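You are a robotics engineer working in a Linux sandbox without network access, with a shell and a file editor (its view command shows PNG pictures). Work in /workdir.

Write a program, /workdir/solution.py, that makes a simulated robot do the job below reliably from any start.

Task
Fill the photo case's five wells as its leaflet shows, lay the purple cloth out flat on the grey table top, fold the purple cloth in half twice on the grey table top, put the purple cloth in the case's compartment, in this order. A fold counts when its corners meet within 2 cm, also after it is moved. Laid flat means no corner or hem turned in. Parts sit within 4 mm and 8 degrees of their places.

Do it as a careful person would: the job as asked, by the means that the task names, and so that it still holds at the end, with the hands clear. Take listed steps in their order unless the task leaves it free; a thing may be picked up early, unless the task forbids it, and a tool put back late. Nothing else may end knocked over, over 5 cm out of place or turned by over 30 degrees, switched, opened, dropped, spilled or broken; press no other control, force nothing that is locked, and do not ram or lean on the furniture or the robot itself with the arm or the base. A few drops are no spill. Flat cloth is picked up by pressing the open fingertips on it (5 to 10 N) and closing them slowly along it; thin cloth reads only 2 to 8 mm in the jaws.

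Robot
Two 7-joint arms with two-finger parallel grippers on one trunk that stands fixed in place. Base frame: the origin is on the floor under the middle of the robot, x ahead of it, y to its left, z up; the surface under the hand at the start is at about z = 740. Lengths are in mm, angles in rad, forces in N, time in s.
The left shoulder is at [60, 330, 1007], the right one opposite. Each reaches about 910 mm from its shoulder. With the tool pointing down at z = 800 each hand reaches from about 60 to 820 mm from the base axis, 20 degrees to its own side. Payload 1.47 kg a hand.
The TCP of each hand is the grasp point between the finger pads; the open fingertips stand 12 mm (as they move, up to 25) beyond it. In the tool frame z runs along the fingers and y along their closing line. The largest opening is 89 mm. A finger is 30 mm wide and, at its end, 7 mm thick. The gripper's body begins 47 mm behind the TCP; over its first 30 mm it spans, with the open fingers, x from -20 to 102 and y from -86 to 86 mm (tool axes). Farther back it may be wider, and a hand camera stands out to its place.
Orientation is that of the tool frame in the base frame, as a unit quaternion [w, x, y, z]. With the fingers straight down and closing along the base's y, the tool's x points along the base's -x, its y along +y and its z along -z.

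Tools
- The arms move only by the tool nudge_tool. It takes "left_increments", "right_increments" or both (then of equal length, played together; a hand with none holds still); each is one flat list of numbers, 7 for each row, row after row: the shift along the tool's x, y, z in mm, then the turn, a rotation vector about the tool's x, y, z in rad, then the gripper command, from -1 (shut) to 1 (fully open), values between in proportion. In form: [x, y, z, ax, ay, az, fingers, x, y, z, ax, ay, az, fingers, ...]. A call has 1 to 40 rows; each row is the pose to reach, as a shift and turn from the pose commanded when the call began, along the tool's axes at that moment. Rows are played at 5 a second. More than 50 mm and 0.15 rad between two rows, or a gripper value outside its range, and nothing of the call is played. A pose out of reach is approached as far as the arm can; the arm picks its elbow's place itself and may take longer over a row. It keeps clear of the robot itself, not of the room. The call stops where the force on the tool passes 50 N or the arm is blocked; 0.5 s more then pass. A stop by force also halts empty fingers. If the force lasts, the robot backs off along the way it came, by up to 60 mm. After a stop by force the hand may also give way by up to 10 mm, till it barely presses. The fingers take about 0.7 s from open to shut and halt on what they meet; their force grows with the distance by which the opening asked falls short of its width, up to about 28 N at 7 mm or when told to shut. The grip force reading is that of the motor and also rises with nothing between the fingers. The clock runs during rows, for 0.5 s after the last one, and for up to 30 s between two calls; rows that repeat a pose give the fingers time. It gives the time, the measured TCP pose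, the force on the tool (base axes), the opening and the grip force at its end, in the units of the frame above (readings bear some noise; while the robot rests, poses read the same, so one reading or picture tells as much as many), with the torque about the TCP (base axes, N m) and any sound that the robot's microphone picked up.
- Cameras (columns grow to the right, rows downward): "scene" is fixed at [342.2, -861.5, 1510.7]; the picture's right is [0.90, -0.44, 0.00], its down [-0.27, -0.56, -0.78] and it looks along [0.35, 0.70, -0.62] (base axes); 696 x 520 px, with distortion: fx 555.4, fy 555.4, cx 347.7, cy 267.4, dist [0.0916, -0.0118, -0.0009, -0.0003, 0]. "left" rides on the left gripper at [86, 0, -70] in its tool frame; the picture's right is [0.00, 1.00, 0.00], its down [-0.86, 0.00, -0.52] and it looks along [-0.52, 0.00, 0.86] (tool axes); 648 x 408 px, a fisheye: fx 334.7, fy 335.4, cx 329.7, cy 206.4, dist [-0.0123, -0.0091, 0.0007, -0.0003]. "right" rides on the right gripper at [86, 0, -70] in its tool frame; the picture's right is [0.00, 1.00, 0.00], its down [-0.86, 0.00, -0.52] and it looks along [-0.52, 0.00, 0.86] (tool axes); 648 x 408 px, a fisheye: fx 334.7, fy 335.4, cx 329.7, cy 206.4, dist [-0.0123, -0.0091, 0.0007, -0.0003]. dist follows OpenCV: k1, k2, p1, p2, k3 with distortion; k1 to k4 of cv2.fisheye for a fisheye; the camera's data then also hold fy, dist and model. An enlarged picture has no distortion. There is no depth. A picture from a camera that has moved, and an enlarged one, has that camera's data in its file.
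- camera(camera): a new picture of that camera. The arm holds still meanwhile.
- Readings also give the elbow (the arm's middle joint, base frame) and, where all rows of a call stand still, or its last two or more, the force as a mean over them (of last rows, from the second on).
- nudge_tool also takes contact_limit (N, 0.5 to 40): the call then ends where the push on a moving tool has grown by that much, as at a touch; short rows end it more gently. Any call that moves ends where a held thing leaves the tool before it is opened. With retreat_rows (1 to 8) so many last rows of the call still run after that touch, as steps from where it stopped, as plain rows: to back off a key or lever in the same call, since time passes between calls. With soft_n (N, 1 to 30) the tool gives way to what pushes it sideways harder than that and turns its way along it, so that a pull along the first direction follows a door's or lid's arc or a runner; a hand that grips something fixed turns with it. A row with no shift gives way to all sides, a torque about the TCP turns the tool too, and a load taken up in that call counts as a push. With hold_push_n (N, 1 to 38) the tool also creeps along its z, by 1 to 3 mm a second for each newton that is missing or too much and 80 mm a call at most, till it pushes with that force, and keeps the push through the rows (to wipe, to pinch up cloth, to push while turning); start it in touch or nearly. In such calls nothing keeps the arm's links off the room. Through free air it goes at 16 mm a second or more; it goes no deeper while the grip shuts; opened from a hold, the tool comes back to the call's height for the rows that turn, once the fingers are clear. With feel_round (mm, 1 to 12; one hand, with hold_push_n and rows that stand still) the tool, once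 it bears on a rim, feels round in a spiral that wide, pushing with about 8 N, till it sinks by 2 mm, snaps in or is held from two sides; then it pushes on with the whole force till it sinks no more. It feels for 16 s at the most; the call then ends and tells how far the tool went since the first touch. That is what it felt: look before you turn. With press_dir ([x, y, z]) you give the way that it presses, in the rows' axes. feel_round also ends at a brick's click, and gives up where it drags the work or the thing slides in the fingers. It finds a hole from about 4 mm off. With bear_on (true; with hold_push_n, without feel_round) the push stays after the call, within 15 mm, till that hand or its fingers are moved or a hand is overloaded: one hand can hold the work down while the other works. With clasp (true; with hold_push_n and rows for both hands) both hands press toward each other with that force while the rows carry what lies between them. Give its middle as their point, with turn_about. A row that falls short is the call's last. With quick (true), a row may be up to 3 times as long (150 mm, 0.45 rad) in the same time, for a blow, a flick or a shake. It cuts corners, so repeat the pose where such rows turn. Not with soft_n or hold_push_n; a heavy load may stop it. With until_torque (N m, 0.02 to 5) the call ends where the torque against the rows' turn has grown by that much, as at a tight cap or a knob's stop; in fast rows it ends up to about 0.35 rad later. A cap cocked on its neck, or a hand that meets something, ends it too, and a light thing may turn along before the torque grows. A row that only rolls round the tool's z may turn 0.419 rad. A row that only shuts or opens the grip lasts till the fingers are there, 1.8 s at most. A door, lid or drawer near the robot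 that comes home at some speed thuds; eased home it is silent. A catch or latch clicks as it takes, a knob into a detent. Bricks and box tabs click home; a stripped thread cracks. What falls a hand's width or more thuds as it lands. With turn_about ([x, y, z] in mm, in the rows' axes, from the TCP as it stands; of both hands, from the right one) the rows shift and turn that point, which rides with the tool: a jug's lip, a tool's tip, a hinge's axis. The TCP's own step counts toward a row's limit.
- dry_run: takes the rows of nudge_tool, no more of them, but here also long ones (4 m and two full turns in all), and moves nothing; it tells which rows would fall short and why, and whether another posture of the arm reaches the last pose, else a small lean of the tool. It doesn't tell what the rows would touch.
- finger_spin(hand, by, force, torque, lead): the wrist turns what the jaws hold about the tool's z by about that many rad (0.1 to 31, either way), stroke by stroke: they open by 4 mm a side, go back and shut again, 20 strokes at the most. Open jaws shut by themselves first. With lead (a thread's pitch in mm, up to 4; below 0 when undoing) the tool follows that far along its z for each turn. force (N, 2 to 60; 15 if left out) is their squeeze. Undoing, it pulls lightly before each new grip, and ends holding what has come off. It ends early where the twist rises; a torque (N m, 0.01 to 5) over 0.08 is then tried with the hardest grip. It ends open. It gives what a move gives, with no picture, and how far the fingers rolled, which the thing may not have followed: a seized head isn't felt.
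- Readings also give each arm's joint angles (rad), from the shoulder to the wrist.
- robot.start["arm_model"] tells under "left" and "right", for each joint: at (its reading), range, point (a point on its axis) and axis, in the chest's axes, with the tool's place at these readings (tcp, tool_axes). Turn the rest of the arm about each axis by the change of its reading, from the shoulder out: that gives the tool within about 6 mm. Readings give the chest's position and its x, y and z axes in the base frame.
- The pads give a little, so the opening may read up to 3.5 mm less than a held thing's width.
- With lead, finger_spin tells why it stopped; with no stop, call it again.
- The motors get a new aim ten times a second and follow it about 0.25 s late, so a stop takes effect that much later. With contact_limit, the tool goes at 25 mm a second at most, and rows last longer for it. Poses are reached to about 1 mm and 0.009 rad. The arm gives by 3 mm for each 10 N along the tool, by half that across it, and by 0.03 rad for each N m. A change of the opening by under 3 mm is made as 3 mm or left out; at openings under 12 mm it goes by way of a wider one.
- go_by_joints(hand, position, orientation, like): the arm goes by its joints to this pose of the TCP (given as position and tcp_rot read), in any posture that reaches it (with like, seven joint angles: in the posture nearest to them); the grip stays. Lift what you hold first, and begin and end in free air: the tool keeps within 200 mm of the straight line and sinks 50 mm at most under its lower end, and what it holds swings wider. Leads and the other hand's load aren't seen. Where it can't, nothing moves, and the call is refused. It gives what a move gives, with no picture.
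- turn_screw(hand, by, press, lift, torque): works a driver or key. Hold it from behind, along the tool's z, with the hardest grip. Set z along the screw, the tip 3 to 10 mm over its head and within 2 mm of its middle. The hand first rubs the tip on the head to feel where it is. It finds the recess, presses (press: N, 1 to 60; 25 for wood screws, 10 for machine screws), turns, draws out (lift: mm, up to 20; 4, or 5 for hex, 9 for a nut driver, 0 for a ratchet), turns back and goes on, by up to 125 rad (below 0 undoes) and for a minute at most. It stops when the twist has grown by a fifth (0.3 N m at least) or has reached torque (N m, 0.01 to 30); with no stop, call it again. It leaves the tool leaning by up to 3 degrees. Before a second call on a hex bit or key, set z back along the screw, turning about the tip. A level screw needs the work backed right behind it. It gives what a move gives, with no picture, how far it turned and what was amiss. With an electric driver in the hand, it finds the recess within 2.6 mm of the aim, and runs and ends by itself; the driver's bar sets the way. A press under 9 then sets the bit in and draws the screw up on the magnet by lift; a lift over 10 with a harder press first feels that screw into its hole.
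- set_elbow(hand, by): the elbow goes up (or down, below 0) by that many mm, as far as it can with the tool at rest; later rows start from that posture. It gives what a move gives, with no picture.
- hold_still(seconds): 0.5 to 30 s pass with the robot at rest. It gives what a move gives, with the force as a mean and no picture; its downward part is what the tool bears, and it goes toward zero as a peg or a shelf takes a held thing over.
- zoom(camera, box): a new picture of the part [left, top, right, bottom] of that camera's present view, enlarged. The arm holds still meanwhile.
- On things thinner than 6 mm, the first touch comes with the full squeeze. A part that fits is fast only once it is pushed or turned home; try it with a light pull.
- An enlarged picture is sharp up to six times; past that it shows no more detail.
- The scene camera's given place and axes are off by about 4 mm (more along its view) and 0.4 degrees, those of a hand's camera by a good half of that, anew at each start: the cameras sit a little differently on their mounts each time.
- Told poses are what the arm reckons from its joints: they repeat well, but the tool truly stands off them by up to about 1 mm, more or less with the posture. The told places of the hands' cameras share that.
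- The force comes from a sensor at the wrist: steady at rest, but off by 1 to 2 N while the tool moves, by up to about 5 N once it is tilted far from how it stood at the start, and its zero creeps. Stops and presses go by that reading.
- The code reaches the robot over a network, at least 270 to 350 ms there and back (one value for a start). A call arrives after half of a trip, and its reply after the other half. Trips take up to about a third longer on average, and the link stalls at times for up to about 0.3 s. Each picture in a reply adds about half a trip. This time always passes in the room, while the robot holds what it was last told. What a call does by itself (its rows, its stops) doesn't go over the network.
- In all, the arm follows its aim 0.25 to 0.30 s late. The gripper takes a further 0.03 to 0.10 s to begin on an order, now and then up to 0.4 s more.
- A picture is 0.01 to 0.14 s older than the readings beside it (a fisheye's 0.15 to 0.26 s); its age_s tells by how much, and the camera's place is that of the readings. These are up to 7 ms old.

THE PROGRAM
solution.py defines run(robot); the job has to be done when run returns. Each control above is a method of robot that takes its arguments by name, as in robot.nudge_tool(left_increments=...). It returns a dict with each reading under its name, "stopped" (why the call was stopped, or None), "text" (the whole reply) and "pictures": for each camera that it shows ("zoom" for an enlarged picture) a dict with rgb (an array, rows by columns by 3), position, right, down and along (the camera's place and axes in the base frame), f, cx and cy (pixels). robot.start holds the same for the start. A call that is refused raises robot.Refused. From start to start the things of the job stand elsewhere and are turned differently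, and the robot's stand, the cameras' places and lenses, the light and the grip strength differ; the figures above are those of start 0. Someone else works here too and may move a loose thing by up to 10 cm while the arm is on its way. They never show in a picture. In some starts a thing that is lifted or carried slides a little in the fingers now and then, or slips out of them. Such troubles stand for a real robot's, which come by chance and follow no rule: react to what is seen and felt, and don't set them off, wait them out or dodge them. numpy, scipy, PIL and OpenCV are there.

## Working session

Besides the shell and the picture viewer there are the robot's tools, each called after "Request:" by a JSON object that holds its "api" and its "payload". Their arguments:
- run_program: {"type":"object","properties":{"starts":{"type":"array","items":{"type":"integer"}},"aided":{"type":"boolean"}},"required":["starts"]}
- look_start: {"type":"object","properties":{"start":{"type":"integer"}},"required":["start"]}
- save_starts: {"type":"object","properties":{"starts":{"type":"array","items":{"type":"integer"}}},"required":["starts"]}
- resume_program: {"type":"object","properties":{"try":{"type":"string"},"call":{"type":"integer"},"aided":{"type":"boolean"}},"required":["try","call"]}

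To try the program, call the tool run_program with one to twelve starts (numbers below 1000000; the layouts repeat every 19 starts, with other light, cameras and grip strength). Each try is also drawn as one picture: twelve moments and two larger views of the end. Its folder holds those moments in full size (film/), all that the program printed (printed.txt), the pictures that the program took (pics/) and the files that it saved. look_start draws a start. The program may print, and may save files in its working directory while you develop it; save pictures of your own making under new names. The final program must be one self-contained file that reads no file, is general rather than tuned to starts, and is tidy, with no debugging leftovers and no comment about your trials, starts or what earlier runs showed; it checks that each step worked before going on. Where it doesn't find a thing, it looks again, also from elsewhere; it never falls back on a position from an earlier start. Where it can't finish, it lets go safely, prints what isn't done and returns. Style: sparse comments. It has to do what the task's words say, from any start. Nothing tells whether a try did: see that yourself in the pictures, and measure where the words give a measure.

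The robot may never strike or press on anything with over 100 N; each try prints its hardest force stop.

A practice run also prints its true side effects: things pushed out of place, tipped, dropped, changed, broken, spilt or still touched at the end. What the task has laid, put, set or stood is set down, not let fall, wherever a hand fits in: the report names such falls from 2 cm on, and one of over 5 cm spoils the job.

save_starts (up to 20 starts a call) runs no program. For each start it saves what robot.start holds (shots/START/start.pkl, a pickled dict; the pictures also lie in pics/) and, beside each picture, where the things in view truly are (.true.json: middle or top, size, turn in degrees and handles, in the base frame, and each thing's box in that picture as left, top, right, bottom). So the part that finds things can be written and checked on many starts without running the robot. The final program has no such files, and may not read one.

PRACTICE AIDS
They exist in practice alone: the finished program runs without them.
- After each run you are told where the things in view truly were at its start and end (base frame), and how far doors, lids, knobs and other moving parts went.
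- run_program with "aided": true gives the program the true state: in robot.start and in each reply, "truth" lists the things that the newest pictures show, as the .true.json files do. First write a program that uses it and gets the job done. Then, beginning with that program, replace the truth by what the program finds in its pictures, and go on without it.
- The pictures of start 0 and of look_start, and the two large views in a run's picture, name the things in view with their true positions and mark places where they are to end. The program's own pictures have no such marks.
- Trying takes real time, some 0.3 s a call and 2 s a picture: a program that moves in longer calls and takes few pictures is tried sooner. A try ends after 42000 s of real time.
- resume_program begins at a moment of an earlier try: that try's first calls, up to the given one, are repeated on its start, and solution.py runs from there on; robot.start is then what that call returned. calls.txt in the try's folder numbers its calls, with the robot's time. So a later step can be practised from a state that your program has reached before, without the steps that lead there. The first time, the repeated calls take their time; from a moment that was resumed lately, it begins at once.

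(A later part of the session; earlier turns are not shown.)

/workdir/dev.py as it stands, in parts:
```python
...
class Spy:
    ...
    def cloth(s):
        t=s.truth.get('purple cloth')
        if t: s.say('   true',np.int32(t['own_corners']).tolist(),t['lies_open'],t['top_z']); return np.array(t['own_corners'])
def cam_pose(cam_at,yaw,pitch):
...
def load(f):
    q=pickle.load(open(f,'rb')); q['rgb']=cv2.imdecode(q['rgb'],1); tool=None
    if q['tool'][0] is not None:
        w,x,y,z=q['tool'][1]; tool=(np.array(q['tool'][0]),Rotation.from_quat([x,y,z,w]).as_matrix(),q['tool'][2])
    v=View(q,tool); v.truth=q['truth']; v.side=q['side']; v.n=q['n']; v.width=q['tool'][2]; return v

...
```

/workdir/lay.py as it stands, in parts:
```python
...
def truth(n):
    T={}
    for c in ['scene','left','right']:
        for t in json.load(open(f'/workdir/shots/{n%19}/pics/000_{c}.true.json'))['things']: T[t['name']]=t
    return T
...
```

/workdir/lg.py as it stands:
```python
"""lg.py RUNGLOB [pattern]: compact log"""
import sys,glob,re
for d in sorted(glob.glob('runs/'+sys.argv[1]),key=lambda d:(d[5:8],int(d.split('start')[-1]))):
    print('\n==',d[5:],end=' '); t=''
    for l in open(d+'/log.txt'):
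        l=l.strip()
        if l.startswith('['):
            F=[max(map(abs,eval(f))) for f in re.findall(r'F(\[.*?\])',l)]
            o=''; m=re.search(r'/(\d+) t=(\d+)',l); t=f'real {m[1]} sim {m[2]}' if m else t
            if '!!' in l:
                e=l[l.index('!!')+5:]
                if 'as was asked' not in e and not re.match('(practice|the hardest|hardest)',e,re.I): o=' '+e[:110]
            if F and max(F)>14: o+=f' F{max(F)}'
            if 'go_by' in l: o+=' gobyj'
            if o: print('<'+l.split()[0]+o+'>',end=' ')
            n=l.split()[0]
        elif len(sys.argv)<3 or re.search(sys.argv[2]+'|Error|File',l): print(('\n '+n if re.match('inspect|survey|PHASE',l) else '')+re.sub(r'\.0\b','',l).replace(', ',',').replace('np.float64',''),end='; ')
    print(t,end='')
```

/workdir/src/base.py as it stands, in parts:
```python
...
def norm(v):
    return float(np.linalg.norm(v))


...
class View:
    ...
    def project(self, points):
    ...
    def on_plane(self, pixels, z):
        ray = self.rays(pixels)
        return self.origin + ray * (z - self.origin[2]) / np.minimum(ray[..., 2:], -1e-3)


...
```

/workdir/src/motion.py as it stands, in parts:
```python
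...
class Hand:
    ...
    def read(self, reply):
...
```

Request:
{"api": "run_program", "payload": {"starts": [0,1,2,4,5,6,8,9,10,11,12,13], "aided": true}}

```text
start 0: the program ran to its end; ended at 228 s after 74 calls; force stops 0; side effects: none; picture: runs/029_start0/film.png
truly, at the start (base frame, mm): orange photo case middle [561.0, -133.0, 753.0], turned -84.0 degrees; puck light middle [625.0, -392.0, 765.0], turned -102.0 degrees; macro lens middle [380.0, -341.0, 768.0], turned -102.0 degrees; ball head middle [435.0, -373.0, 777.0], turned 132.0 degrees; putty pot middle [562.0, -387.0, 767.0], turned -48.0 degrees; lens spray middle [497.0, -365.0, 780.0], turned -102.0 degrees; purple cloth middle [423.0, 136.0, 759.0], its own corners [[456.0, 253.0, 741.0], [487.0, 131.0, 741.0], [344.0, 104.0, 741.0], [334.0, 107.0, 741.0]], 25% lying open; grey table top top [699.0, -10.0, 740.0], turned 90.0 degrees; case's compartment top [617.0, -127.0, 745.0], turned -84.0 degrees; narrow plywood board middle [510.0, -368.0, 744.0], turned -102.0 degrees; cross coupler middle [645.0, -535.0, 753.0], turned -45.0 degrees; nylon spacer middle [740.0, -530.0, 758.0], turned -90.0 degrees; nylon spacer middle [740.0, -560.0, 758.0], turned -90.0 degrees
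truly, at the end (base frame, mm): orange photo case middle [561.0, -133.0, 753.0], turned -84.0 degrees; puck light middle [625.0, -392.0, 765.0], turned -102.0 degrees; macro lens middle [380.0, -341.0, 768.0], turned -102.0 degrees; ball head middle [435.0, -373.0, 777.0], turned 132.0 degrees; putty pot middle [562.0, -387.0, 767.0], turned -48.0 degrees; lens spray middle [497.0, -365.0, 780.0], turned -102.0 degrees; purple cloth middle [667.0, 155.0, 761.0], its own corners [[686.0, 232.0, 741.0], [667.0, 176.0, 827.0], [635.0, 47.0, 741.0], [676.0, 74.0, 741.0]], 19% lying open; grey table top top [699.0, -10.0, 740.0], turned 90.0 degrees; case's compartment top [617.0, -127.0, 745.0], turned -84.0 degrees; narrow plywood board middle [510.0, -368.0, 744.0], turned -102.0 degrees; cross coupler middle [645.0, -535.0, 753.0], turned -45.0 degrees

start 1: the program ran to its end; ended at 235 s after 74 calls; force stops 0; side effects: none; picture: runs/029_start1/film.png
truly, at the start (base frame, mm): orange photo case middle [572.0, -289.0, 753.0], turned -99.0 degrees; puck light middle [625.0, -537.0, 765.0], turned -96.0 degrees; macro lens middle [376.0, -512.0, 768.0], turned -96.0 degrees; ball head middle [439.0, -518.0, 777.0], turned -96.0 degrees; putty pot middle [551.0, -530.0, 767.0], turned -96.0 degrees; lens spray middle [494.0, -524.0, 780.0], turned -96.0 degrees; purple cloth middle [436.0, -91.0, 761.0], its own corners [[423.0, 28.0, 741.0], [506.0, -63.0, 741.0], [377.0, -218.0, 740.0], [378.0, -183.0, 752.0]], 22% lying open; grey table top top [699.0, -160.0, 740.0], turned 90.0 degrees; case's compartment top [627.0, -297.0, 745.0], turned -99.0 degrees
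truly, at the end (base frame, mm): orange photo case middle [572.0, -289.0, 753.0], turned -99.0 degrees; puck light middle [625.0, -537.0, 765.0], turned -96.0 degrees; macro lens middle [376.0, -512.0, 768.0], turned -96.0 degrees; ball head middle [439.0, -518.0, 777.0], turned -96.0 degrees; putty pot middle [551.0, -530.0, 767.0], turned -96.0 degrees; lens spray middle [494.0, -524.0, 780.0], turned -96.0 degrees; purple cloth middle [577.0, 36.0, 742.0], its own corners [[497.0, 212.0, 741.0], [495.0, 202.0, 742.0], [501.0, -142.0, 742.0], [500.0, -130.0, 741.0]], 51% lying open; grey table top top [699.0, -160.0, 740.0], turned 90.0 degrees; case's compartment top [627.0, -297.0, 745.0], turned -99.0 degrees; narrow plywood board middle [507.0, -525.0, 744.0], turned -96.0 degrees

start 2: the program ran to its end; ended at 219 s after 71 calls; force stops 0; side effects: none; picture: runs/029_start2/film.png
truly, at the start (base frame, mm): orange photo case middle [480.0, -259.0, 753.0], turned -80.0 degrees; puck light middle [572.0, -470.0, 765.0], turned -87.0 degrees; macro lens middle [322.0, -484.0, 768.0], turned -87.0 degrees; ball head middle [386.0, -481.0, 777.0], turned -87.0 degrees; putty pot middle [463.0, -485.0, 767.0], turned -143.0 degrees; lens spray middle [414.0, -410.0, 762.0], turned -175.0 degrees; purple cloth middle [369.0, -30.0, 757.0], its own corners [[383.0, 95.0, 741.0], [422.0, -28.0, 741.0], [264.0, -122.0, 757.0], [232.0, -77.0, 723.0]], 29% lying open; grey table top top [649.0, -110.0, 740.0], turned 90.0 degrees; case's compartment top [535.0, -250.0, 745.0], turned -80.0 degrees; narrow plywood board middle [454.0, -477.0, 744.0], turned -87.0 degrees
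truly, at the end (base frame, mm): orange photo case middle [480.0, -259.0, 753.0], turned -80.0 degrees; puck light middle [572.0, -470.0, 765.0], turned -87.0 degrees; macro lens middle [322.0, -484.0, 768.0], turned -87.0 degrees; ball head middle [386.0, -481.0, 777.0], turned -87.0 degrees; putty pot middle [463.0, -485.0, 767.0], turned -143.0 degrees; lens spray middle [414.0, -410.0, 762.0], turned -175.0 degrees; purple cloth middle [511.0, 107.0, 743.0], its own corners [[711.0, 222.0, 741.0], [391.0, 306.0, 742.0], [305.0, -15.0, 748.0], [631.0, -85.0, 741.0]], 90% lying open; grey table top top [649.0, -110.0, 740.0], turned 90.0 degrees; case's compartment top [535.0, -250.0, 745.0], turned -80.0 degrees

start 4: the program ran to its end; ended at 164 s after 64 calls; force stops 0; side effects: none; picture: runs/029_start4/film.png
truly, at the start (base frame, mm): orange photo case middle [520.0, -154.0, 753.0], turned -93.0 degrees; puck light middle [528.0, -390.0, 765.0], turned -93.0 degrees; macro lens middle [278.0, -377.0, 768.0], turned -93.0 degrees; ball head middle [342.0, -380.0, 777.0], turned -93.0 degrees; putty pot middle [454.0, -386.0, 767.0], turned -93.0 degrees; lens spray middle [378.0, -309.0, 751.0], turned 177.0 degrees; purple cloth middle [398.0, 168.0, 758.0], its own corners [[426.0, 287.0, 741.0], [479.0, 178.0, 741.0], [343.0, 120.0, 761.0], [383.0, 94.0, 757.0]], 23% lying open; grey table top top [599.0, -10.0, 740.0], turned 90.0 degrees; case's compartment top [576.0, -157.0, 745.0], turned -93.0 degrees; narrow plywood board middle [410.0, -384.0, 744.0], turned -93.0 degrees
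truly, at the end (base frame, mm): orange photo case middle [520.0, -154.0, 753.0], turned -93.0 degrees; puck light middle [528.0, -390.0, 765.0], turned -93.0 degrees; macro lens middle [278.0, -377.0, 768.0], turned -93.0 degrees; ball head middle [342.0, -380.0, 777.0], turned -93.0 degrees; putty pot middle [454.0, -386.0, 767.0], turned -93.0 degrees; lens spray middle [378.0, -309.0, 751.0], turned 177.0 degrees; purple cloth middle [565.0, 156.0, 752.0], its own corners [[511.0, 236.0, 749.0], [445.0, 74.0, 741.0], [451.0, 110.0, 741.0], [569.0, 210.0, 769.0]], 29% lying open; grey table top top [599.0, -10.0, 740.0], turned 90.0 degrees; case's compartment top [576.0, -157.0, 745.0], turned -93.0 degrees; narrow plywood board middle [410.0, -384.0, 744.0], turned -93.0 degrees; cross coupler middle [545.0, -535.0, 753.0], turned -45.0 degrees; nylon spacer middle [640.0, -530.0, 758.0], turned -90.0 degrees

start 5: the program ran to its end; ended at 228 s after 64 calls; force stops 0; side effects: none; picture: runs/029_start5/film.png
truly, at the start (base frame, mm): orange photo case middle [382.0, -108.0, 753.0], turned 10.0 degrees; puck light middle [524.0, -384.0, 765.0], turned -105.0 degrees; macro lens middle [278.0, -398.0, 768.0], turned -89.0 degrees; ball head middle [353.0, -347.0, 777.0], turned 7.0 degrees; putty pot middle [453.0, -371.0, 767.0], turned -89.0 degrees; lens spray middle [396.0, -372.0, 780.0], turned -89.0 degrees; purple cloth middle [376.0, 159.0, 761.0], its own corners [[392.0, 261.0, 741.0], [427.0, 128.0, 741.0], [279.0, 91.0, 769.0], [278.0, 98.0, 741.0]], 24% lying open; grey table top top [599.0, -10.0, 740.0], turned 90.0 degrees; case's compartment top [372.0, -53.0, 745.0], turned 10.0 degrees; narrow plywood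 board middle [409.0, -372.0, 744.0], turned -89.0 degrees; photo kit leaflet middle [811.0, -215.0, 873.0], turned -98.0 degrees
truly, at the end (base frame, mm): orange photo case middle [382.0, -108.0, 753.0], turned 10.0 degrees; puck light middle [524.0, -384.0, 765.0], turned -105.0 degrees; macro lens middle [278.0, -398.0, 768.0], turned -89.0 degrees; ball head middle [353.0, -347.0, 777.0], turned 7.0 degrees; putty pot middle [453.0, -371.0, 767.0], turned -89.0 degrees; lens spray middle [396.0, -372.0, 780.0], turned -89.0 degrees; purple cloth middle [416.0, 261.0, 743.0], its own corners [[249.0, 422.0, 741.0], [566.0, 410.0, 741.0], [582.0, 90.0, 741.0], [274.0, 109.0, 741.0]], 92% lying open; grey table top top [599.0, -10.0, 740.0], turned 90.0 degrees; case's compartment top [372.0, -53.0, 745.0], turned 10.0 degrees; narrow plywood board middle [409.0, -372.0, 744.0], turned -89.0 degrees; cross coupler middle [545.0, -535.0, 753.0], turned -45.0 degrees; nylon spacer middle [640.0, -530.0, 758.0], turned -90.0 degrees
truly, parts that move: door lever turns from 0 (shut) to 40 (open) degrees: -0 at the start, -0 to -0 on the way, -0 at the end

start 6: the program ran to its end; ended at 184 s after 58 calls; force stops 0; side effects: none; picture: runs/029_start6/film.png
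truly, at the start (base frame, mm): orange photo case middle [514.0, -195.0, 753.0], turned -104.0 degrees; puck light middle [578.0, -427.0, 765.0], turned -96.0 degrees; macro lens middle [331.0, -426.0, 768.0], turned -14.0 degrees; ball head middle [394.0, -436.0, 777.0], turned -147.0 degrees; putty pot middle [505.0, -419.0, 767.0], turned -96.0 degrees; lens spray middle [450.0, -428.0, 780.0], turned 75.0 degrees; purple cloth middle [400.0, 36.0, 761.0], its own corners [[368.0, 158.0, 741.0], [453.0, 47.0, 741.0], [312.0, -51.0, 745.0], [341.0, -30.0, 741.0]], 25% lying open; grey table top top [649.0, -60.0, 740.0], turned 90.0 degrees; case's compartment top [569.0, -209.0, 745.0], turned -104.0 degrees; narrow plywood board middle [461.0, -414.0, 744.0], turned -96.0 degrees; cross coupler middle [595.0, -585.0, 753.0], turned -45.0 degrees; nylon spacer middle [690.0, -580.0, 758.0], turned -90.0 degrees
truly, at the end (base frame, mm): orange photo case middle [477.0, -201.0, 753.0], turned -128.0 degrees; puck light middle [575.0, -435.0, 765.0], turned -97.0 degrees; macro lens middle [327.0, -429.0, 768.0], turned -16.0 degrees; ball head middle [390.0, -440.0, 777.0], turned -148.0 degrees; putty pot middle [501.0, -426.0, 767.0], turned -97.0 degrees; lens spray middle [447.0, -434.0, 780.0], turned 74.0 degrees; purple cloth middle [518.0, 170.0, 742.0], its own corners [[411.0, 385.0, 741.0], [716.0, 273.0, 741.0], [633.0, -31.0, 741.0], [319.0, 66.0, 752.0]], 93% lying open; grey table top top [649.0, -60.0, 740.0], turned 90.0 degrees; case's compartment top [521.0, -236.0, 745.0], turned -128.0 degrees; narrow plywood board middle [457.0, -420.0, 744.0], turned -98.0 degrees

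start 8: the program ran to its end; ended at 229 s after 67 calls; force stops 0; side effects: none; picture: runs/029_start8/film.png
truly, at the start (base frame, mm): orange photo case middle [563.0, -163.0, 753.0], turned 89.0 degrees; puck light middle [625.0, -403.0, 765.0], turned -148.0 degrees; macro lens middle [373.0, -375.0, 768.0], turned -90.0 degrees; ball head middle [455.0, -292.0, 766.0], turned -69.0 degrees; putty pot middle [549.0, -375.0, 767.0], turned -90.0 degrees; lens spray middle [597.0, -299.0, 762.0], turned -177.0 degrees; purple cloth middle [420.0, 127.0, 758.0], its own corners [[447.0, 248.0, 741.0], [481.0, 125.0, 741.0], [297.0, 87.0, 760.0], [389.0, 33.0, 790.0]], 24% lying open; grey table top top [699.0, -10.0, 740.0], turned 90.0 degrees; case's compartment top [507.0, -162.0, 745.0], turned 89.0 degrees; narrow plywood board middle [505.0, -375.0, 744.0], turned -90.0 degrees
truly, at the end (base frame, mm): orange photo case middle [563.0, -163.0, 753.0], turned 89.0 degrees; puck light middle [625.0, -403.0, 765.0], turned -148.0 degrees; macro lens middle [373.0, -375.0, 768.0], turned -90.0 degrees; ball head middle [455.0, -292.0, 766.0], turned -69.0 degrees; putty pot middle [549.0, -375.0, 767.0], turned -90.0 degrees; lens spray middle [597.0, -299.0, 762.0], turned -177.0 degrees; purple cloth middle [580.0, 197.0, 742.0], its own corners [[365.0, 94.0, 741.0], [511.0, 364.0, 741.0], [725.0, 319.0, 741.0], [682.0, 4.0, 741.0]], 86% lying open; grey table top top [699.0, -10.0, 740.0], turned 90.0 degrees; case's compartment top [507.0, -162.0, 745.0], turned 89.0 degrees; narrow plywood board middle [505.0, -375.0, 744.0], turned -90.0 degrees; cross coupler middle [645.0, -535.0, 753.0], turned -45.0 degrees

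start 9: the program ran to its end; ended at 271 s after 81 calls; force stops 0; side effects: none; picture: runs/029_start9/film.png
truly, at the start (base frame, mm): orange photo case middle [425.0, -301.0, 753.0], turned -75.0 degrees; puck light middle [523.0, -525.0, 765.0], turned -90.0 degrees; macro lens middle [279.0, -502.0, 768.0], turned -112.0 degrees; ball head middle [337.0, -525.0, 777.0], turned -90.0 degrees; putty pot middle [449.0, -525.0, 767.0], turned -90.0 degrees; lens spray middle [352.0, -456.0, 751.0], turned 137.0 degrees; purple cloth middle [388.0, 1.0, 760.0], its own corners [[395.0, 116.0, 741.0], [452.0, -10.0, 741.0], [312.0, -42.0, 741.0], [317.0, -38.0, 741.0]], 23% lying open; grey table top top [599.0, -160.0, 740.0], turned 90.0 degrees; case's compartment top [479.0, -286.0, 745.0], turned -75.0 degrees; narrow plywood board middle [405.0, -525.0, 744.0], turned -90.0 degrees; cross coupler middle [545.0, -685.0, 753.0], turned -45.0 degrees; teal gear motor middle [545.0, -786.0, 758.0], turned -90.0 degrees
truly, at the end (base frame, mm): orange photo case middle [425.0, -301.0, 753.0], turned -75.0 degrees; puck light middle [523.0, -525.0, 765.0], turned -90.0 degrees; macro lens middle [279.0, -502.0, 768.0], turned -112.0 degrees; ball head middle [337.0, -525.0, 777.0], turned -90.0 degrees; putty pot middle [449.0, -525.0, 767.0], turned -90.0 degrees; lens spray middle [352.0, -456.0, 751.0], turned 137.0 degrees; purple cloth middle [586.0, 185.0, 754.0], its own corners [[397.0, 213.0, 754.0], [601.0, 234.0, 740.0], [625.0, 124.0, 741.0], [640.0, 155.0, 742.0]], 25% lying open; grey table top top [599.0, -160.0, 740.0], turned 90.0 degrees; case's compartment top [479.0, -286.0, 745.0], turned -75.0 degrees
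truly, parts that move: door lever turns from 0 (shut) to 40 (open) degrees: -0 at the start, -0 to -0 on the way, -0 at the end

start 10: the program ran to its end; ended at 189 s after 62 calls; force stops 0; side effects: none; picture: runs/029_start10/film.png
truly, at the start (base frame, mm): orange photo case middle [591.0, -153.0, 753.0], turned 4.0 degrees; puck light middle [573.0, -442.0, 765.0], turned -121.0 degrees; macro lens middle [329.0, -397.0, 768.0], turned -96.0 degrees; ball head middle [392.0, -403.0, 777.0], turned -96.0 degrees; putty pot middle [504.0, -414.0, 767.0], turned -96.0 degrees; lens spray middle [447.0, -409.0, 780.0], turned -96.0 degrees; purple cloth middle [421.0, -7.0, 762.0], its own corners [[401.0, 100.0, 741.0], [488.0, 17.0, 741.0], [364.0, -54.0, 741.0], [450.0, -75.0, 767.0]], 20% lying open; grey table top top [649.0, -60.0, 740.0], turned 90.0 degrees; case's compartment top [588.0, -97.0, 745.0], turned 4.0 degrees; narrow plywood board middle [460.0, -410.0, 744.0], turned -96.0 degrees
truly, at the end (base frame, mm): orange photo case middle [591.0, -153.0, 753.0], turned 4.0 degrees; puck light middle [573.0, -442.0, 765.0], turned -121.0 degrees; macro lens middle [329.0, -397.0, 768.0], turned -96.0 degrees; ball head middle [392.0, -403.0, 777.0], turned -96.0 degrees; putty pot middle [504.0, -414.0, 767.0], turned -96.0 degrees; lens spray middle [447.0, -409.0, 780.0], turned -96.0 degrees; purple cloth middle [379.0, 186.0, 747.0], its own corners [[328.0, 27.0, 741.0], [338.0, 208.0, 757.0], [327.0, 167.0, 741.0], [364.0, 50.0, 740.0]], 36% lying open; grey table top top [649.0, -60.0, 740.0], turned 90.0 degrees; case's compartment top [588.0, -97.0, 745.0], turned 4.0 degrees; narrow plywood board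 middle [460.0, -410.0, 744.0], turned -96.0 degrees

start 11: the program ran to its end; ended at 230 s after 71 calls; force stops 0; side effects: none; picture: runs/029_start11/film.png
truly, at the start (base frame, mm): orange photo case middle [492.0, -174.0, 753.0], turned -68.0 degrees; puck light middle [579.0, -443.0, 765.0], turned -8.0 degrees; macro lens middle [327.0, -437.0, 768.0], turned -85.0 degrees; ball head middle [391.0, -431.0, 777.0], turned -85.0 degrees; putty pot middle [503.0, -420.0, 767.0], turned -85.0 degrees; lens spray middle [449.0, -354.0, 751.0], turned -175.0 degrees; purple cloth middle [435.0, 158.0, 758.0], its own corners [[469.0, 264.0, 741.0], [489.0, 133.0, 741.0], [365.0, 131.0, 757.0], [344.0, 148.0, 741.0]], 25% lying open; grey table top top [649.0, -60.0, 740.0], turned 90.0 degrees; case's compartment top [544.0, -153.0, 745.0], turned -68.0 degrees; narrow plywood board middle [459.0, -425.0, 744.0], turned -85.0 degrees; cross coupler middle [595.0, -585.0, 753.0], turned -45.0 degrees
truly, at the end (base frame, mm): orange photo case middle [492.0, -174.0, 753.0], turned -68.0 degrees; puck light middle [579.0, -443.0, 765.0], turned -8.0 degrees; macro lens middle [327.0, -437.0, 768.0], turned -85.0 degrees; ball head middle [391.0, -431.0, 777.0], turned -85.0 degrees; putty pot middle [503.0, -420.0, 767.0], turned -85.0 degrees; lens spray middle [449.0, -354.0, 751.0], turned -175.0 degrees; purple cloth middle [596.0, 182.0, 750.0], its own corners [[478.0, 283.0, 744.0], [622.0, 230.0, 761.0], [577.0, 19.0, 741.0], [463.0, 78.0, 741.0]], 45% lying open; grey table top top [649.0, -60.0, 740.0], turned 90.0 degrees; case's compartment top [544.0, -153.0, 745.0], turned -68.0 degrees; narrow plywood board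 middle [459.0, -425.0, 744.0], turned -85.0 degrees
truly, parts that move: brown pizza box lid flap turns from 90 (shut) to 0 (open) degrees: 0 at the start, 0 to 0 on the way, 0 at the end

start 12: the program ran to its end; ended at 246 s after 71 calls; force stops 0; side effects: none; picture: runs/029_start12/film.png
truly, at the start (base frame, mm): orange photo case middle [577.0, -225.0, 753.0], turned -87.0 degrees; puck light middle [574.0, -439.0, 765.0], turned -93.0 degrees; macro lens middle [325.0, -426.0, 768.0], turned -93.0 degrees; ball head middle [392.0, -359.0, 754.0], turned 61.0 degrees; putty pot middle [511.0, -459.0, 767.0], turned -149.0 degrees; lens spray middle [453.0, -441.0, 780.0], turned 13.0 degrees; purple cloth middle [387.0, 87.0, 759.0], its own corners [[386.0, 209.0, 741.0], [445.0, 94.0, 741.0], [340.0, 42.0, 763.0], [365.0, -2.0, 762.0]], 22% lying open; grey table top top [649.0, -60.0, 740.0], turned 90.0 degrees; case's compartment top [633.0, -222.0, 745.0], turned -87.0 degrees; narrow plywood board middle [456.0, -433.0, 744.0], turned -93.0 degrees; cross coupler middle [595.0, -585.0, 753.0], turned -45.0 degrees
truly, at the end (base frame, mm): orange photo case middle [577.0, -225.0, 753.0], turned -87.0 degrees; puck light middle [574.0, -439.0, 765.0], turned -93.0 degrees; macro lens middle [325.0, -426.0, 768.0], turned -93.0 degrees; ball head middle [392.0, -359.0, 754.0], turned 61.0 degrees; putty pot middle [511.0, -459.0, 767.0], turned -149.0 degrees; lens spray middle [453.0, -441.0, 780.0], turned 13.0 degrees; purple cloth middle [532.0, 117.0, 743.0], its own corners [[386.0, 305.0, 741.0], [664.0, 272.0, 741.0], [600.0, -60.0, 741.0], [372.0, -22.0, 741.0]], 84% lying open; grey table top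 top [649.0, -60.0, 740.0], turned 90.0 degrees; case's compartment top [633.0, -222.0, 745.0], turned -87.0 degrees; narrow plywood board middle [456.0, -433.0, 744.0], turned -93.0 degrees

start 13: the program ran to its end; ended at 199 s after 71 calls; force stops 0; side effects: none; picture: runs/029_start13/film.png
truly, at the start (base frame, mm): orange photo case middle [437.0, -180.0, 753.0], turned -95.0 degrees; puck light middle [522.0, -393.0, 765.0], turned -111.0 degrees; macro lens middle [273.0, -375.0, 768.0], turned -90.0 degrees; ball head middle [337.0, -375.0, 777.0], turned -90.0 degrees; putty pot middle [448.0, -403.0, 767.0], turned -139.0 degrees; lens spray middle [362.0, -307.0, 762.0], turned -140.0 degrees; purple cloth middle [389.0, 92.0, 757.0], its own corners [[389.0, 211.0, 741.0], [443.0, 95.0, 741.0], [311.0, -6.0, 789.0], [334.0, 15.0, 753.0]], 22% lying open; grey table top top [599.0, -10.0, 740.0], turned 90.0 degrees; case's compartment top [493.0, -184.0, 745.0], turned -95.0 degrees; narrow plywood board middle [405.0, -375.0, 744.0], turned -90.0 degrees
truly, at the end (base frame, mm): orange photo case middle [437.0, -180.0, 753.0], turned -95.0 degrees; puck light middle [522.0, -393.0, 765.0], turned -111.0 degrees; macro lens middle [273.0, -375.0, 768.0], turned -90.0 degrees; ball head middle [337.0, -375.0, 777.0], turned -90.0 degrees; putty pot middle [448.0, -403.0, 767.0], turned -139.0 degrees; lens spray middle [362.0, -307.0, 762.0], turned -140.0 degrees; purple cloth middle [503.0, -176.0, 756.0], its own corners [[640.0, -94.0, 752.0], [619.0, -98.0, 775.0], [419.0, -74.0, 760.0], [421.0, -79.0, 757.0]], 32% lying open; grey table top top [599.0, -10.0, 740.0], turned 90.0 degrees; case's compartment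 top [493.0, -184.0, 745.0], turned -95.0 degrees
```

```bash
cd /workdir; cat > surveys.py <<'E'
"""surveys.py RUNGLOB size [first last]: one row per start"""
exec(open('dev.py').read())
rows=[]; S=int(sys.argv[2]); sl=slice(*map(int,sys.argv[3:5])) if len(sys.argv)>4 else slice(int(sys.argv[3]),None) if len(sys.argv)>3 else slice(None)
for d in sorted(sum((glob.glob(f'runs/{g}') for g in sys.argv[1].split(',')),[]),key=lambda d:(d[5:8],int(d.split('start')[-1]))):
    ims=[]; L=open(d+'/log.txt').read().split('\n')
    for a,l in zip(L,L[1:]):
        if not l.startswith('survey'): continue
        v=load(f"{d}/pk/{int(a[1:a.index(']')]):03d}.pkl")
        c=v.on_plane(v.size/2,742)[:2]; r=max(norm(v.on_plane(v.size*[0,.5],742)[:2]-c),150)
        g=np.linspace(r,-r,2*S); P=at(np.dstack(np.meshgrid(c[0]+g,c[1]+g,indexing='ij')),742)
        im=cv2.remap(v.rgb[:,:,::-1].copy(),np.float32(v.project(P)),None,cv2.INTER_LINEAR); im=np.uint8(255*(im/255)**0.8)
        if 'purple cloth' in v.truth:
            for q in v.truth['purple cloth']['own_corners']: cv2.circle(im,(int(S-(q[1]-c[1])/r*S),int(S-(q[0]-c[0])/r*S)),4,(0,255,0),-1)
        im=cv2.resize(im,(S,S),interpolation=cv2.INTER_AREA); cv2.putText(im,f"{d.split('start')[-1]}:{v.n}",(2,12),0,.45,(0,0,255),1); ims.append(im)
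    rows.append(ims[sl])
n=max(map(len,rows)); rows=[r+[np.zeros((S,S,3),np.uint8)]*(n-len(r)) for r in rows]
cv2.imwrite('v/a.png',np.hstack([np.vstack(r) for r in rows]) if len(rows)>n else np.vstack([np.hstack(r) for r in rows]))
E
python surveys.py '029*' 165 0 7; python lg.py '029*' 'TUNE|pinched|span|^w |PHASE|mount|match' | sed 's/pinched/P/g' | cut -c1-900
```

```text
== 029_start0 TUNE 0; P [2.4,2.7]; w [2.4,2.7]; span 153.6 [2.4,2.7]; w [2.4,2.7]; P [6,2.1]; w [2.7,2.1]; span 257.6 [2.7,2.1]; w [2.7,2.1]; P [10.5,7.5]; w [9.6,3.3]; span 251.2 [2.7,3.3]; w [2.7,3.3]; P [4.5,13.2]; w [3.9,12.3]; span 266.7 [3.9,12.3]; w [3.9,12.3]; P [2.1]; w [2.1]; w [2.1]; real 1630 sim 226
== 029_start1 TUNE 1; P [1.9]; w [1.9]; w [1.9]; P [3.6,3.1]; w [1.9,2.9]; span 298.6 [1.9,3.1]; w [1.9,3.1]; P [2.9,6.8]; w [2.9,2.9]; span 297.2 [2.9,2.9]; w [2.4,2.9]; P [6.5,1.9]; w [1.9,1.9]; w [1.9,1.9]; 
 [60]PHASE fold1; left mount [1.2,-1.8,0.6]; match 0 689; P [1.9,1.9]; w [1.9,1.9]; real 1295 sim 233
== 029_start2 TUNE 2; P [2.7,2.7]; w [2.7,2.4]; span 299 [2.7,2.4]; w [2.7,2.4]; P [2,2]; w [2,2]; span 291.5 [2,2]; w [2,2]; P [2,2]; w [2,2]; w [2,2]; P [2,2]; w [2,2]; w [2,2]; P [2,2]; w [2,2]; w [2,2]; real 1194 sim 218
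== 029_start4 TUNE 1; P [2.7,4.1]; w [2.7,4.1]; span 192.5 [2.7,4.1]; w [2.7,4.1]; <[24] right hand out of reach, approached as far as the arm can: row 11 (row 11: joint 1 at its end (1 is at the sho> <[33] right hand out of reach, approached as far as the arm can: row 11 (row 11: joint 1 at its end (1 is at the sho> <[42] right hand out of reach, approached as far as the arm can: row 11 (row 11: joint 1 at its end (1 is at the sho> P [7.1]; w [2]; w [2]; real 771 sim 162
== 029_start5 TUNE 2; P [8.4,1.9]; w [2.3,1.9]; span 245.5 [2.3,1.9]; w [2.3,1.9]; P [1.9,7.6]; w [1.9,1.9]; span 291.5 [1.9,1.9]; w [1.9,1.9]; P [5.3,1.9]; w [1.9,1.9]; w [1.9,1.9]; P [3,1.9]; w [1.9,1.9]; w [1.9,1.9]; P [3,1.9]; w [1.9,1.9]; w [1.9,1.9]; real 1255 sim 226
== 029_start6 TUNE 0; P [4.3,14.4]; w [2.4,2]; span 326.9 [2.4,2]; w [2.4,2]; <[25] right hand out of reach, approached as far as the arm can: row 12 (row 12: joint 1 at its end (1 is at the sho> P [2.8,2.8]; <[34] right hand out of reach, approached as far as the arm can: row 19 (row 19: joint 1 at its end (1 is at the sho> w [2.8,2.8]; span 346 [2.8,2.8]; w [2.8,2.8]; <[43] right hand out of reach, approached as far as the arm can: row 16 (row 16: joint 1 at its end (1 is at the sho> P [2.4,5.2]; w [2.4,2]; span 263.8 [2.4,2]; w [2.4,2]; real 1033 sim 182
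== 029_start8 TUNE 2; P [6,2]; w [3.2,2]; <[11] left hand out of reach, approached as far as the arm can: row 11 (row 11: the arm is stretched; short by 6.0 m> span 306.5 [3.2,2]; w [3.2,2]; P [2.5,6]; w [2.5,2]; span 298.3 [2.5,2]; w [2.5,2]; P [2,2]; w [2,2]; w [2,2]; P [7.2,5.2]; w [2,2]; span 311.1 [2,2]; w [2,2]; P [5.2,2.8]; w [2,2.8]; span 306.3 [2,2.8]; w [2,2.8]; real 1409 sim 228
== 029_start9 TUNE 0; P [2.8,5.6]; w [2.4,2.8]; span 292.4 [2.4,2.8]; w [2.4,2.8]; P [12.4,6.4]; w [12.4,2.8]; span 324 [12.4,2.8]; w [12.4,2.8]; P [10,6.4]; w [10,2.8]; span 333.5 [10,2.8]; w [10,2.8]; P [8,6.4]; w [2.8,3.6]; span 328 [2.8,3.6]; w [2.8,3.6]; P [6.4]; w [3.6]; w [3.6]; real 1767 sim 270
== 029_start10 TUNE 1; P [10,4.3]; w [9.7,4.1]; span 223.8 [10,4.1]; w [10,4.1]; P [1.9,4.9]; w [1.9,1.9]; span 216.8 [1.9,1.9]; w [1.9,1.9]; P [4.1,11.6]; w [1.9,11.1]; w [1.9,11.6]; 
 [42]PHASE fold1; left mount [1.5,1.2,0.8]; match 0 767; P [5.7,1.9]; <[51] stopped in row 3 (left hand): the held thing left the tool; the commanded pose is now the measured one']> w [0,1.9]; w [1.9]; <[57] right hand out of reach, approached as far as the arm can: row 3 (row 3: the arm would meet the other arm; sho> real 1120 sim 188
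== 029_start11 TUNE 2; P [11.9,6.5]; w [11.1,3.2]; span 209.8 [11.6,3.2]; w [11.6,3.2]; P [5.9,13.5]; <[24] stopped in row 5 (right hand): the held thing left the tool; the commanded pose is now the measured one']> w [0,5.1]; w [5.1]; P [2.4,5.7]; w [2.4,3.5]; span 200.9 [2.4,3.5]; w [2.4,3.5]; P [5.9,6.5]; w [2.4,4.3]; span 202.7 [2.4,4.3]; w [2.4,4.3]; P [4.9,12.4]; w [4.3,11.6]; span 225.6 [4.3,11.6]; w [4.3,11.9]; real 1710 sim 228
== 029_start12 TUNE 0; P [3.4,3]; w [3,2.7]; span 276.2 [1.9,2.7]; w [1.9,2.7]; P [3.4,1.9]; w [3,1.9]; span 361 [3,1.9]; w [3,1.9]; P [4.9,1.9]; w [2.3,1.9]; span 307.6 [2.3,1.9]; w [2.3,1.9]; P [2.3,2.3]; w [2.3,2.3]; span 313.2 [2.3,2.3]; w [2.3,2.3]; P [6.1,1.9]; w [1.9,1.9]; span 319 [1.9,1.9]; w [1.9,1.9]; real 1623 sim 244
== 029_start13 TUNE 1; P [4,5.2]; w [2,2.5]; span 262.6 [2,2.5]; w [2,2.5]; P [2,2]; w [2,2]; span 303.2 [2,2]; w [2,2]; 
 [32]PHASE fold1; left mount [-0.8,-0,-0.4]; match 0 819; P [2,2]; w [2,2]; 
 [46]PHASE fold2; <[47] left hand out of reach, approached as far as the arm can: row 18 (row 18: the arm would meet the other arm; sh> 
 [50]PHASE stow False; match 0 834; P [2]; w [2]; File "solution.py",line 16,in run; say('PHASE stow',f.is_packet(s)); f.stow(s); s=f.survey(754); File "cloth.py",line 38,in survey; File "room.py",line 53,in check_case; File "room.py",line 46,in look_for_case; real 1020 sim 198
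```

View /workdir/v/a.png

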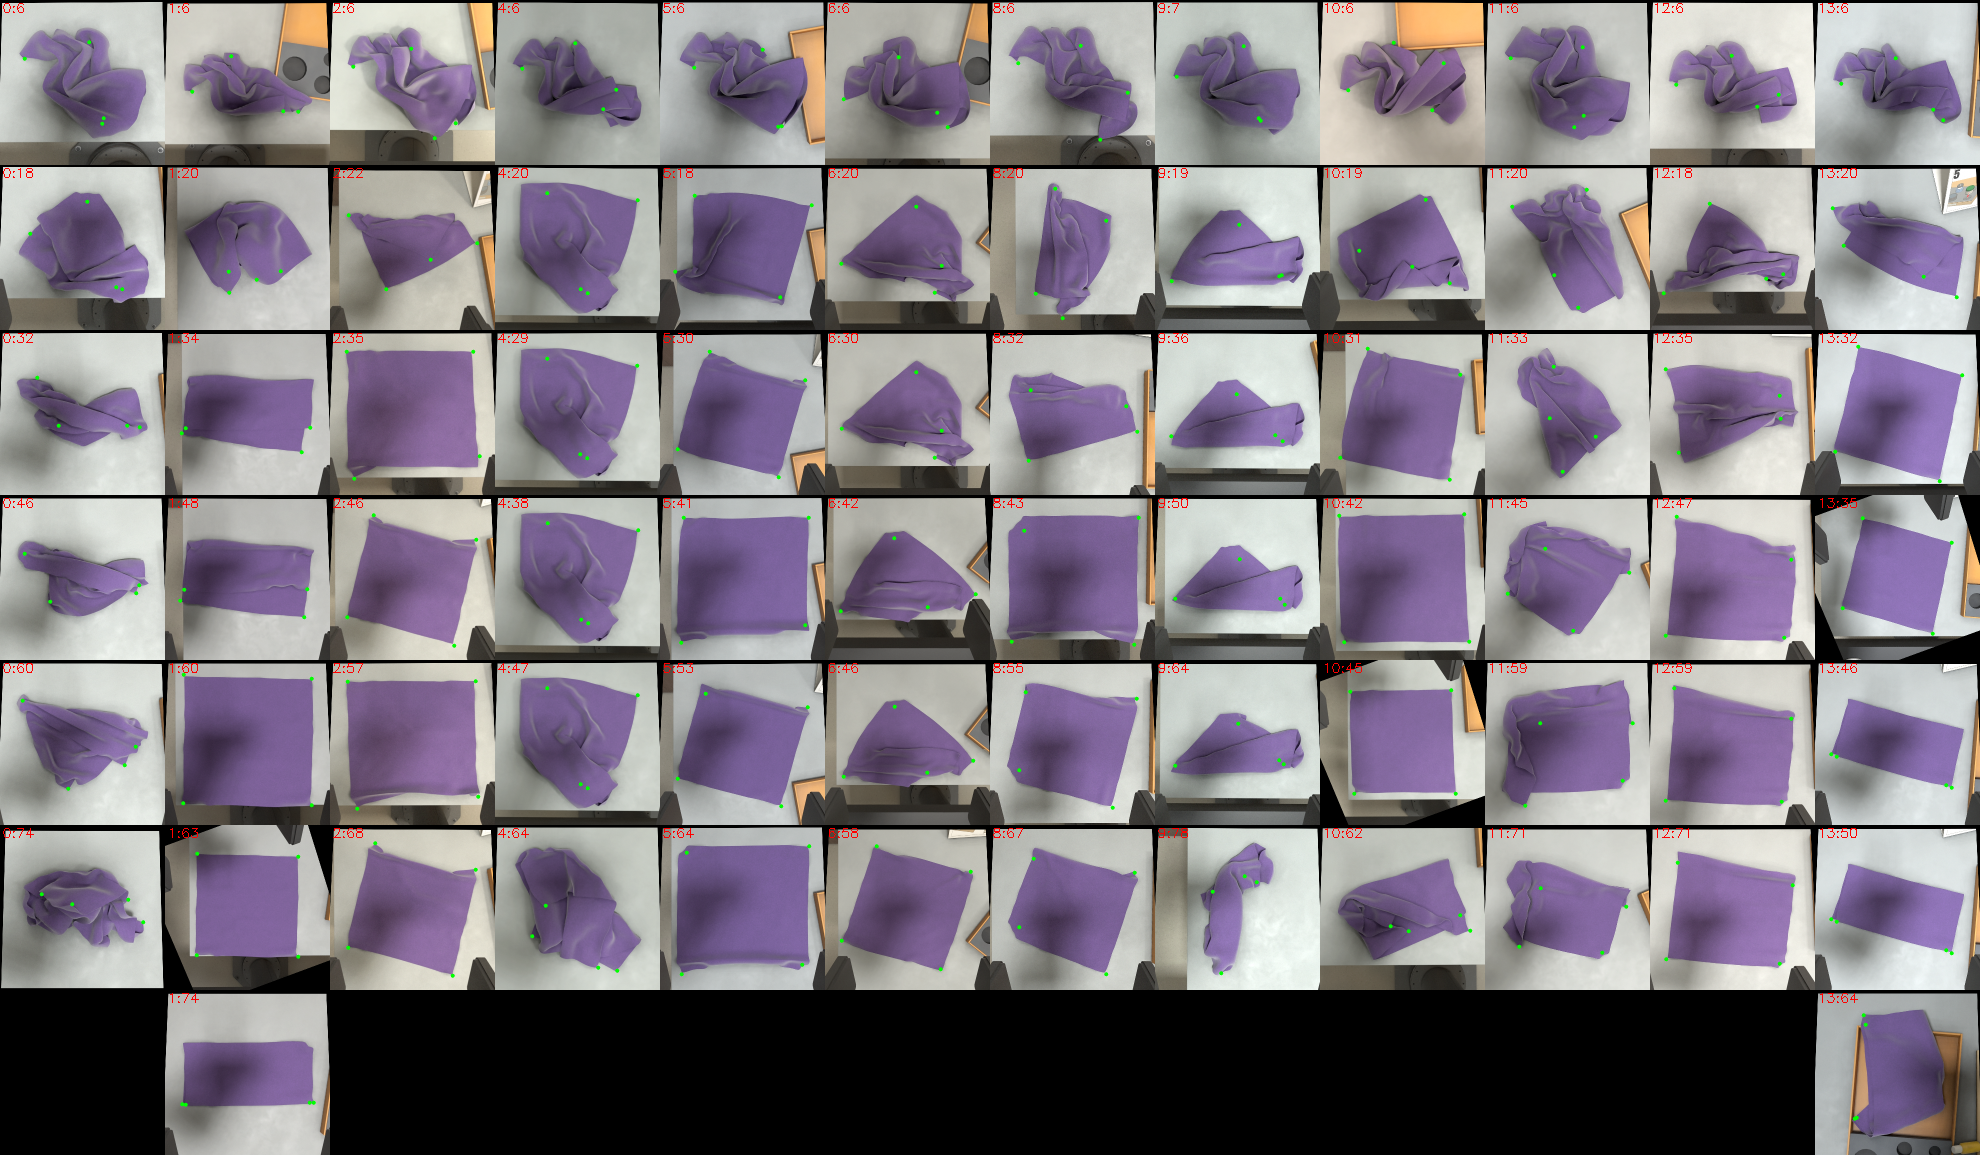

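```bash
cd /workdir
sed -n 5,26p runs/029_start6/log.txt | grep -v "^\[.*\] \(camera\|zoom\)" | cut -c1-270; echo; grep -A3 -B4 "^\[24\]" runs/029_start4/log.txt | cut -c1-420;  grep "^\[21\]\|^\[18\]" runs/029_start4/log.txt | cut -c1-420; echo; grep -B1 "^\[47\]\|^\[44\]" runs/029_start13/log.txt | cut -c1-450; grep survey runs/029_start1/log.txt | tail -1;  python -c "
import pickle; m=pickle.load(open('shots/0/start.pkl','rb'))['arm_model']; print(m['right']['range'],m['left']['range'])"
```

```text
  room [647.5, -62.0] [511.7, -195.5] -13.4 [395.1, 31.1]
[4] {left: 13, right: 13} real=5.4/15 t=8.4 L[347.8,31.4,1138.6] F[0.1,-0.2,0.2] w88.8 q[0.2,-0.6,0.6,2.1,-0.0,1.2,0.8] R[388.4,-290.4,1027.0] F[0.0,0.2,0.1] w88.8 q[0.9,-0.6,-0.6,2.3,-0.3,1.4,-1.0]
survey [393.4, 21.8] 24.7 [([438.0, -76.0], 0.8), ([493.0, 33.0], 1.9), ([436.0, 103.0], 3.4), ([429.0, 148.0], 6.6), ([377.0, 162.0], 1.5), ([325.0, -84.0], 1.7)] []
   true [[368, 158, 741], [453, 47, 741], [312, -51, 745], [341, -30, 741]] 0.25 801.0
  way 17.4 [('l', [395.0, 140.0], -89), ('r', [414.0, -64.0], -163)] -175 -> [305.0, 150.0] 180 [[0, 0, 10, 10, 10, 0, 0], [0, 0, 20, 10, 10, 10, 0]]
[7] {left: 13, right: 13} real=11.4/35 t=17.9 L[394.6,140.0,833.5] F[0.5,0.2,-0.4] w50.0 q[-0.3,-0.1,0.8,2.5,0.1,0.7,2.0] R[415.0,-64.2,859.1] F[0.1,0.0,-0.2] w50.0 q[0.9,0.1,-0.3,2.3,0.0,0.8,0.3]
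[8] {left: 15, right: 15, contact_limit: 5} real=14.8/50 t=22.2 L[395.9,139.4,764.6] F[0.1,-0.3,1.6] w50.0 q[-0.2,0.2,0.7,2.6,-0.3,0.4,2.3] R[413.9,-64.7,789.6] F[-0.2,0.0,-0.1] w50.0 q[0.9,0.2,-0.3,2.3,0.1,0.6,0.3] !! ["stopped in row 15 (left hand): the force on the t
[9] {left: 9, right: 9, hold_push_n: 8.0} real=81.4/131 t=31.1 L[397.1,139.4,766.2] F[0.3,-0.1,7.5] w4.3 q[-0.2,0.2,0.7,2.6,-0.3,0.4,2.3] R[414.7,-63.8,776.8] F[1.4,0.0,4.6] w14.4 q[0.9,0.3,-0.3,2.3,0.1,0.5,0.3]
  pinched [4.3, 14.4]
[10] {left: 25, right: 25} real=66.9/198 t=37.0 L[675.2,248.4,1087.8] F[0.3,0.0,-0.4] w2.4 q[-0.3,0.4,0.6,1.2,-0.3,1.4,1.9] R[672.8,46.6,1089.4] F[-0.3,-0.2,0.1] w2.0 q[0.8,0.7,-0.5,0.8,0.3,1.3,2.0]
  w [2.4, 2.0]
[11] {left: 34, right: 34, contact_limit: 3} real=46.4/244 t=41.8 L[674.8,315.3,1087.5] F[0.1,-1.8,-0.4] w2.4 q[-0.4,0.4,0.6,1.3,-0.3,1.3,1.7] R[672.3,-20.0,1090.2] F[-0.3,2.4,0.2] w2.0 q[0.8,0.5,-0.5,1.1,0.3,1.2,1.9] !! ["stopped in row 19 (right hand): the force on th
  span 326.9 [2.4, 2.0]
   true [[678, 338, 1064], [663, 184, 824], [607, 34, 1024], [663, 32, 987]] 0.14 1091.0
  way 0.9 [('l', [679.0, 315.0], 270), ('r', [680.0, -15.0], 90)] 180 -> [335.0, 190.0] 165 [[20, 10, 10, 0, 0], [10, 10, 10, 0, 0]]
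[12] {left: 21, right: 21} real=50.7/295 t=47.3 L[411.2,338.0,802.5] F[-0.1,-1.7,-0.4] w2.4 q[-0.5,-0.1,0.5,2.7,0.1,0.5,1.2] R[327.5,21.2,801.0] F[0.6,2.0,0.0] w2.0 q[1.2,0.2,-0.3,2.3,0.1,0.6,2.7]
  w [2.4, 2.0]
[13] {left: 11, right: 11, contact_limit: 6} real=34.5/330 t=50.5 L[378.2,346.9,769.6] F[-0.1,-1.2,0.1] w2.4 q[-0.5,-0.1,0.5,2.8,0.1,0.4,1.2] R[294.9,33.3,773.1] F[-0.1,1.4,2.5] w2.0 q[1.3,0.3,-0.3,2.4,0.2,0.5,2.7] !! ["stopped in row 11 (right hand): the force on the t
[14] {left: 2, right: 2} real=16.5/346 t=52.3 L[378.3,347.2,769.6] F[-0.1,0.3,0.1] w30.4 q[-0.5,-0.1,0.5,2.8,0.1,0.4,1.2] R[295.1,33.0,772.6] F[0.1,0.0,0.3] w30.0 q[1.3,0.2,-0.3,2.4,0.2,0.5,2.7]
[15] {left: 5, right: 5} real=10.9/357 t=54.1 L[376.6,346.9,879.6] F[0.0,0.2,-0.2] w30.4 q[-0.5,-0.4,0.4,2.7,0.2,0.9,1.1] R[294.2,32.5,882.8] F[-0.1,0.1,-0.3] w30.0 q[1.3,-0.0,-0.3,2.3,-0.0,0.8,2.8]

[22] {right: 15} real=7.9/401 t=62.6 R[516.1,-231.3,1201.2] F[0.1,0.2,-0.1] w50.0 q[1.9,-0.7,-1.2,1.4,-0.3,1.7,-1.0]
[23] camera {camera: right} real=2.3/403
  room [595.5, -12.0] [515.3, -153.5] -3.2 [404.5, 112.7]
  way 6.5 [('r', [449.0, 124.0], -107), ('l', [484.0, 344.0], -88)] -9 -> [635.0, 150.0] 345 [[0, 0, 0, 0, 0, 0, 0], [0, 0, 0, 0, 0, 0, 0]]
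[24] {left: 12, right: 12} real=9.5/415 t=69.0 L[483.5,342.8,832.5] F[0.1,-0.2,0.0] w50.0 q[-0.3,0.1,0.3,2.4,-0.0,0.7,1.6] R[450.3,115.1,841.5] F[0.0,0.1,-0.3] w50.0 q[3.1,-1.3,-1.6,1.6,-1.3,1.5,0.2] !! ['right hand out of reach, approached as far as the arm can: row 11 (row 11: joint 1 at its end (1 is at the shoulder); short by 12.0 mm and 0.017 rad)']
[25] {left: 13, right: 13} real=6.9/422 t=72.6 L[356.8,113.6,1139.9] F[-0.2,-0.2,0.0] w88.7 q[0.2,-0.7,0.4,2.3,0.1,1.2,0.5] R[389.5,-290.0,1028.1] F[-0.1,0.2,-0.1] w50.0 q[1.8,-1.3,-0.9,2.2,-0.9,1.9,0.6]
[26] camera {camera: left} real=1.7/424
[27] {left: 4, right: 4} real=3.6/427 t=75.0 L[311.6,232.9,1138.2] F[-0.3,-0.6,-0.1] w88.7 q[0.2,-1.1,0.2,2.5,0.0,1.3,0.3] R[390.1,-290.1,1027.1] F[0.1,0.0,-0.3] w50.0 q[1.7,-1.3,-0.9,2.2,-0.9,1.9,0.7]
[18] {left: 4, right: 4} real=3.1/383 t=54.9 L[310.6,236.7,1138.8] F[-0.1,-0.3,0.0] w88.4 q[0.0,-1.1,0.2,2.5,0.2,1.3,0.2] R[390.8,-290.4,1026.7] F[0.1,0.1,-0.4] w50.0 q[0.9,-0.6,-0.6,2.3,-0.4,1.4,0.7]
[21] {left: 6, right: 6} real=4.7/393 t=58.7 L[390.1,370.8,1027.7] F[-0.4,-0.2,0.1] w88.4 q[-0.2,-0.5,0.1,2.3,0.0,1.3,0.2] R[390.0,-289.7,1026.9] F[0.2,0.0,-0.3] w50.0 q[0.9,-0.6,-0.6,2.3,-0.3,1.4,0.8]

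[43] {left: 5, right: 5} real=8.7/761 t=128.9 L[597.6,261.8,879.2] F[-0.2,-0.1,-0.2] w30.0 q[0.7,0.4,-0.6,1.9,0.3,1.0,-1.9] R[521.7,-22.8,878.0] F[-0.4,0.4,-0.4] w30.0 q[0.8,0.4,-0.3,1.8,0.1,1.0,-0.8]
[44] {left: 15, right: 15} real=5.8/767 t=132.8 L[440.4,140.1,1139.5] F[0.3,0.4,0.1] w88.8 q[0.8,-0.5,-0.2,2.1,-0.4,1.1,0.7] R[389.2,-288.6,1027.9] F[-0.3,0.4,-0.2] w30.0 q[0.6,-0.6,-0.4,2.3,-0.2,1.3,-0.4]
--
  way 2.2 [('l', [551.0, 122.0], -195), ('r', [431.0, 155.0], -15)] -105 -> [455.0, 5.0] 285 [[10, 10, 10, 10, 10, 10, 10, 10], [10, 20, 10, 10, 10, 10, 10, 0]]
[47] {right: 24, left: 24} real=18.5/798 t=147.4 L[471.5,134.9,1057.0] F[0.7,0.7,0.5] w75.5 q[0.8,-0.3,-0.3,2.1,-0.3,1.0,0.6] R[426.3,155.8,835.1] F[-0.4,0.4,-0.2] w43.2 q[1.5,0.7,-0.6,1.7,0.3,0.9,-2.1] !! ['left hand out of reach, approached as far as the arm can: row 18 (row 18: the arm would meet the other arm; short by 4.0 mm and 0.017 rad)']
survey [579.1, 36.8] 50.1 [([648.0, -137.0], 1.0), ([662.0, 206.0], 0.0), ([495.0, 211.0], 0.0), ([500.0, -134.0], 0.0)] [343, 168, 345, 147]
[[-3.05433, 3.05433], [-2.02458, 2.05949], [-3.05433, 3.05433], [-0.05236, 3.15905], [-3.05433, 3.05433], [-1.65806, 3.10669], [-3.05433, 3.05433]] [[-3.05433, 3.05433], [-2.02458, 2.05949], [-3.05433, 3.05433], [-0.05236, 3.15905], [-3.05433, 3.05433], [-1.65806, 3.10669], [-3.05433, 3.05433]]
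```

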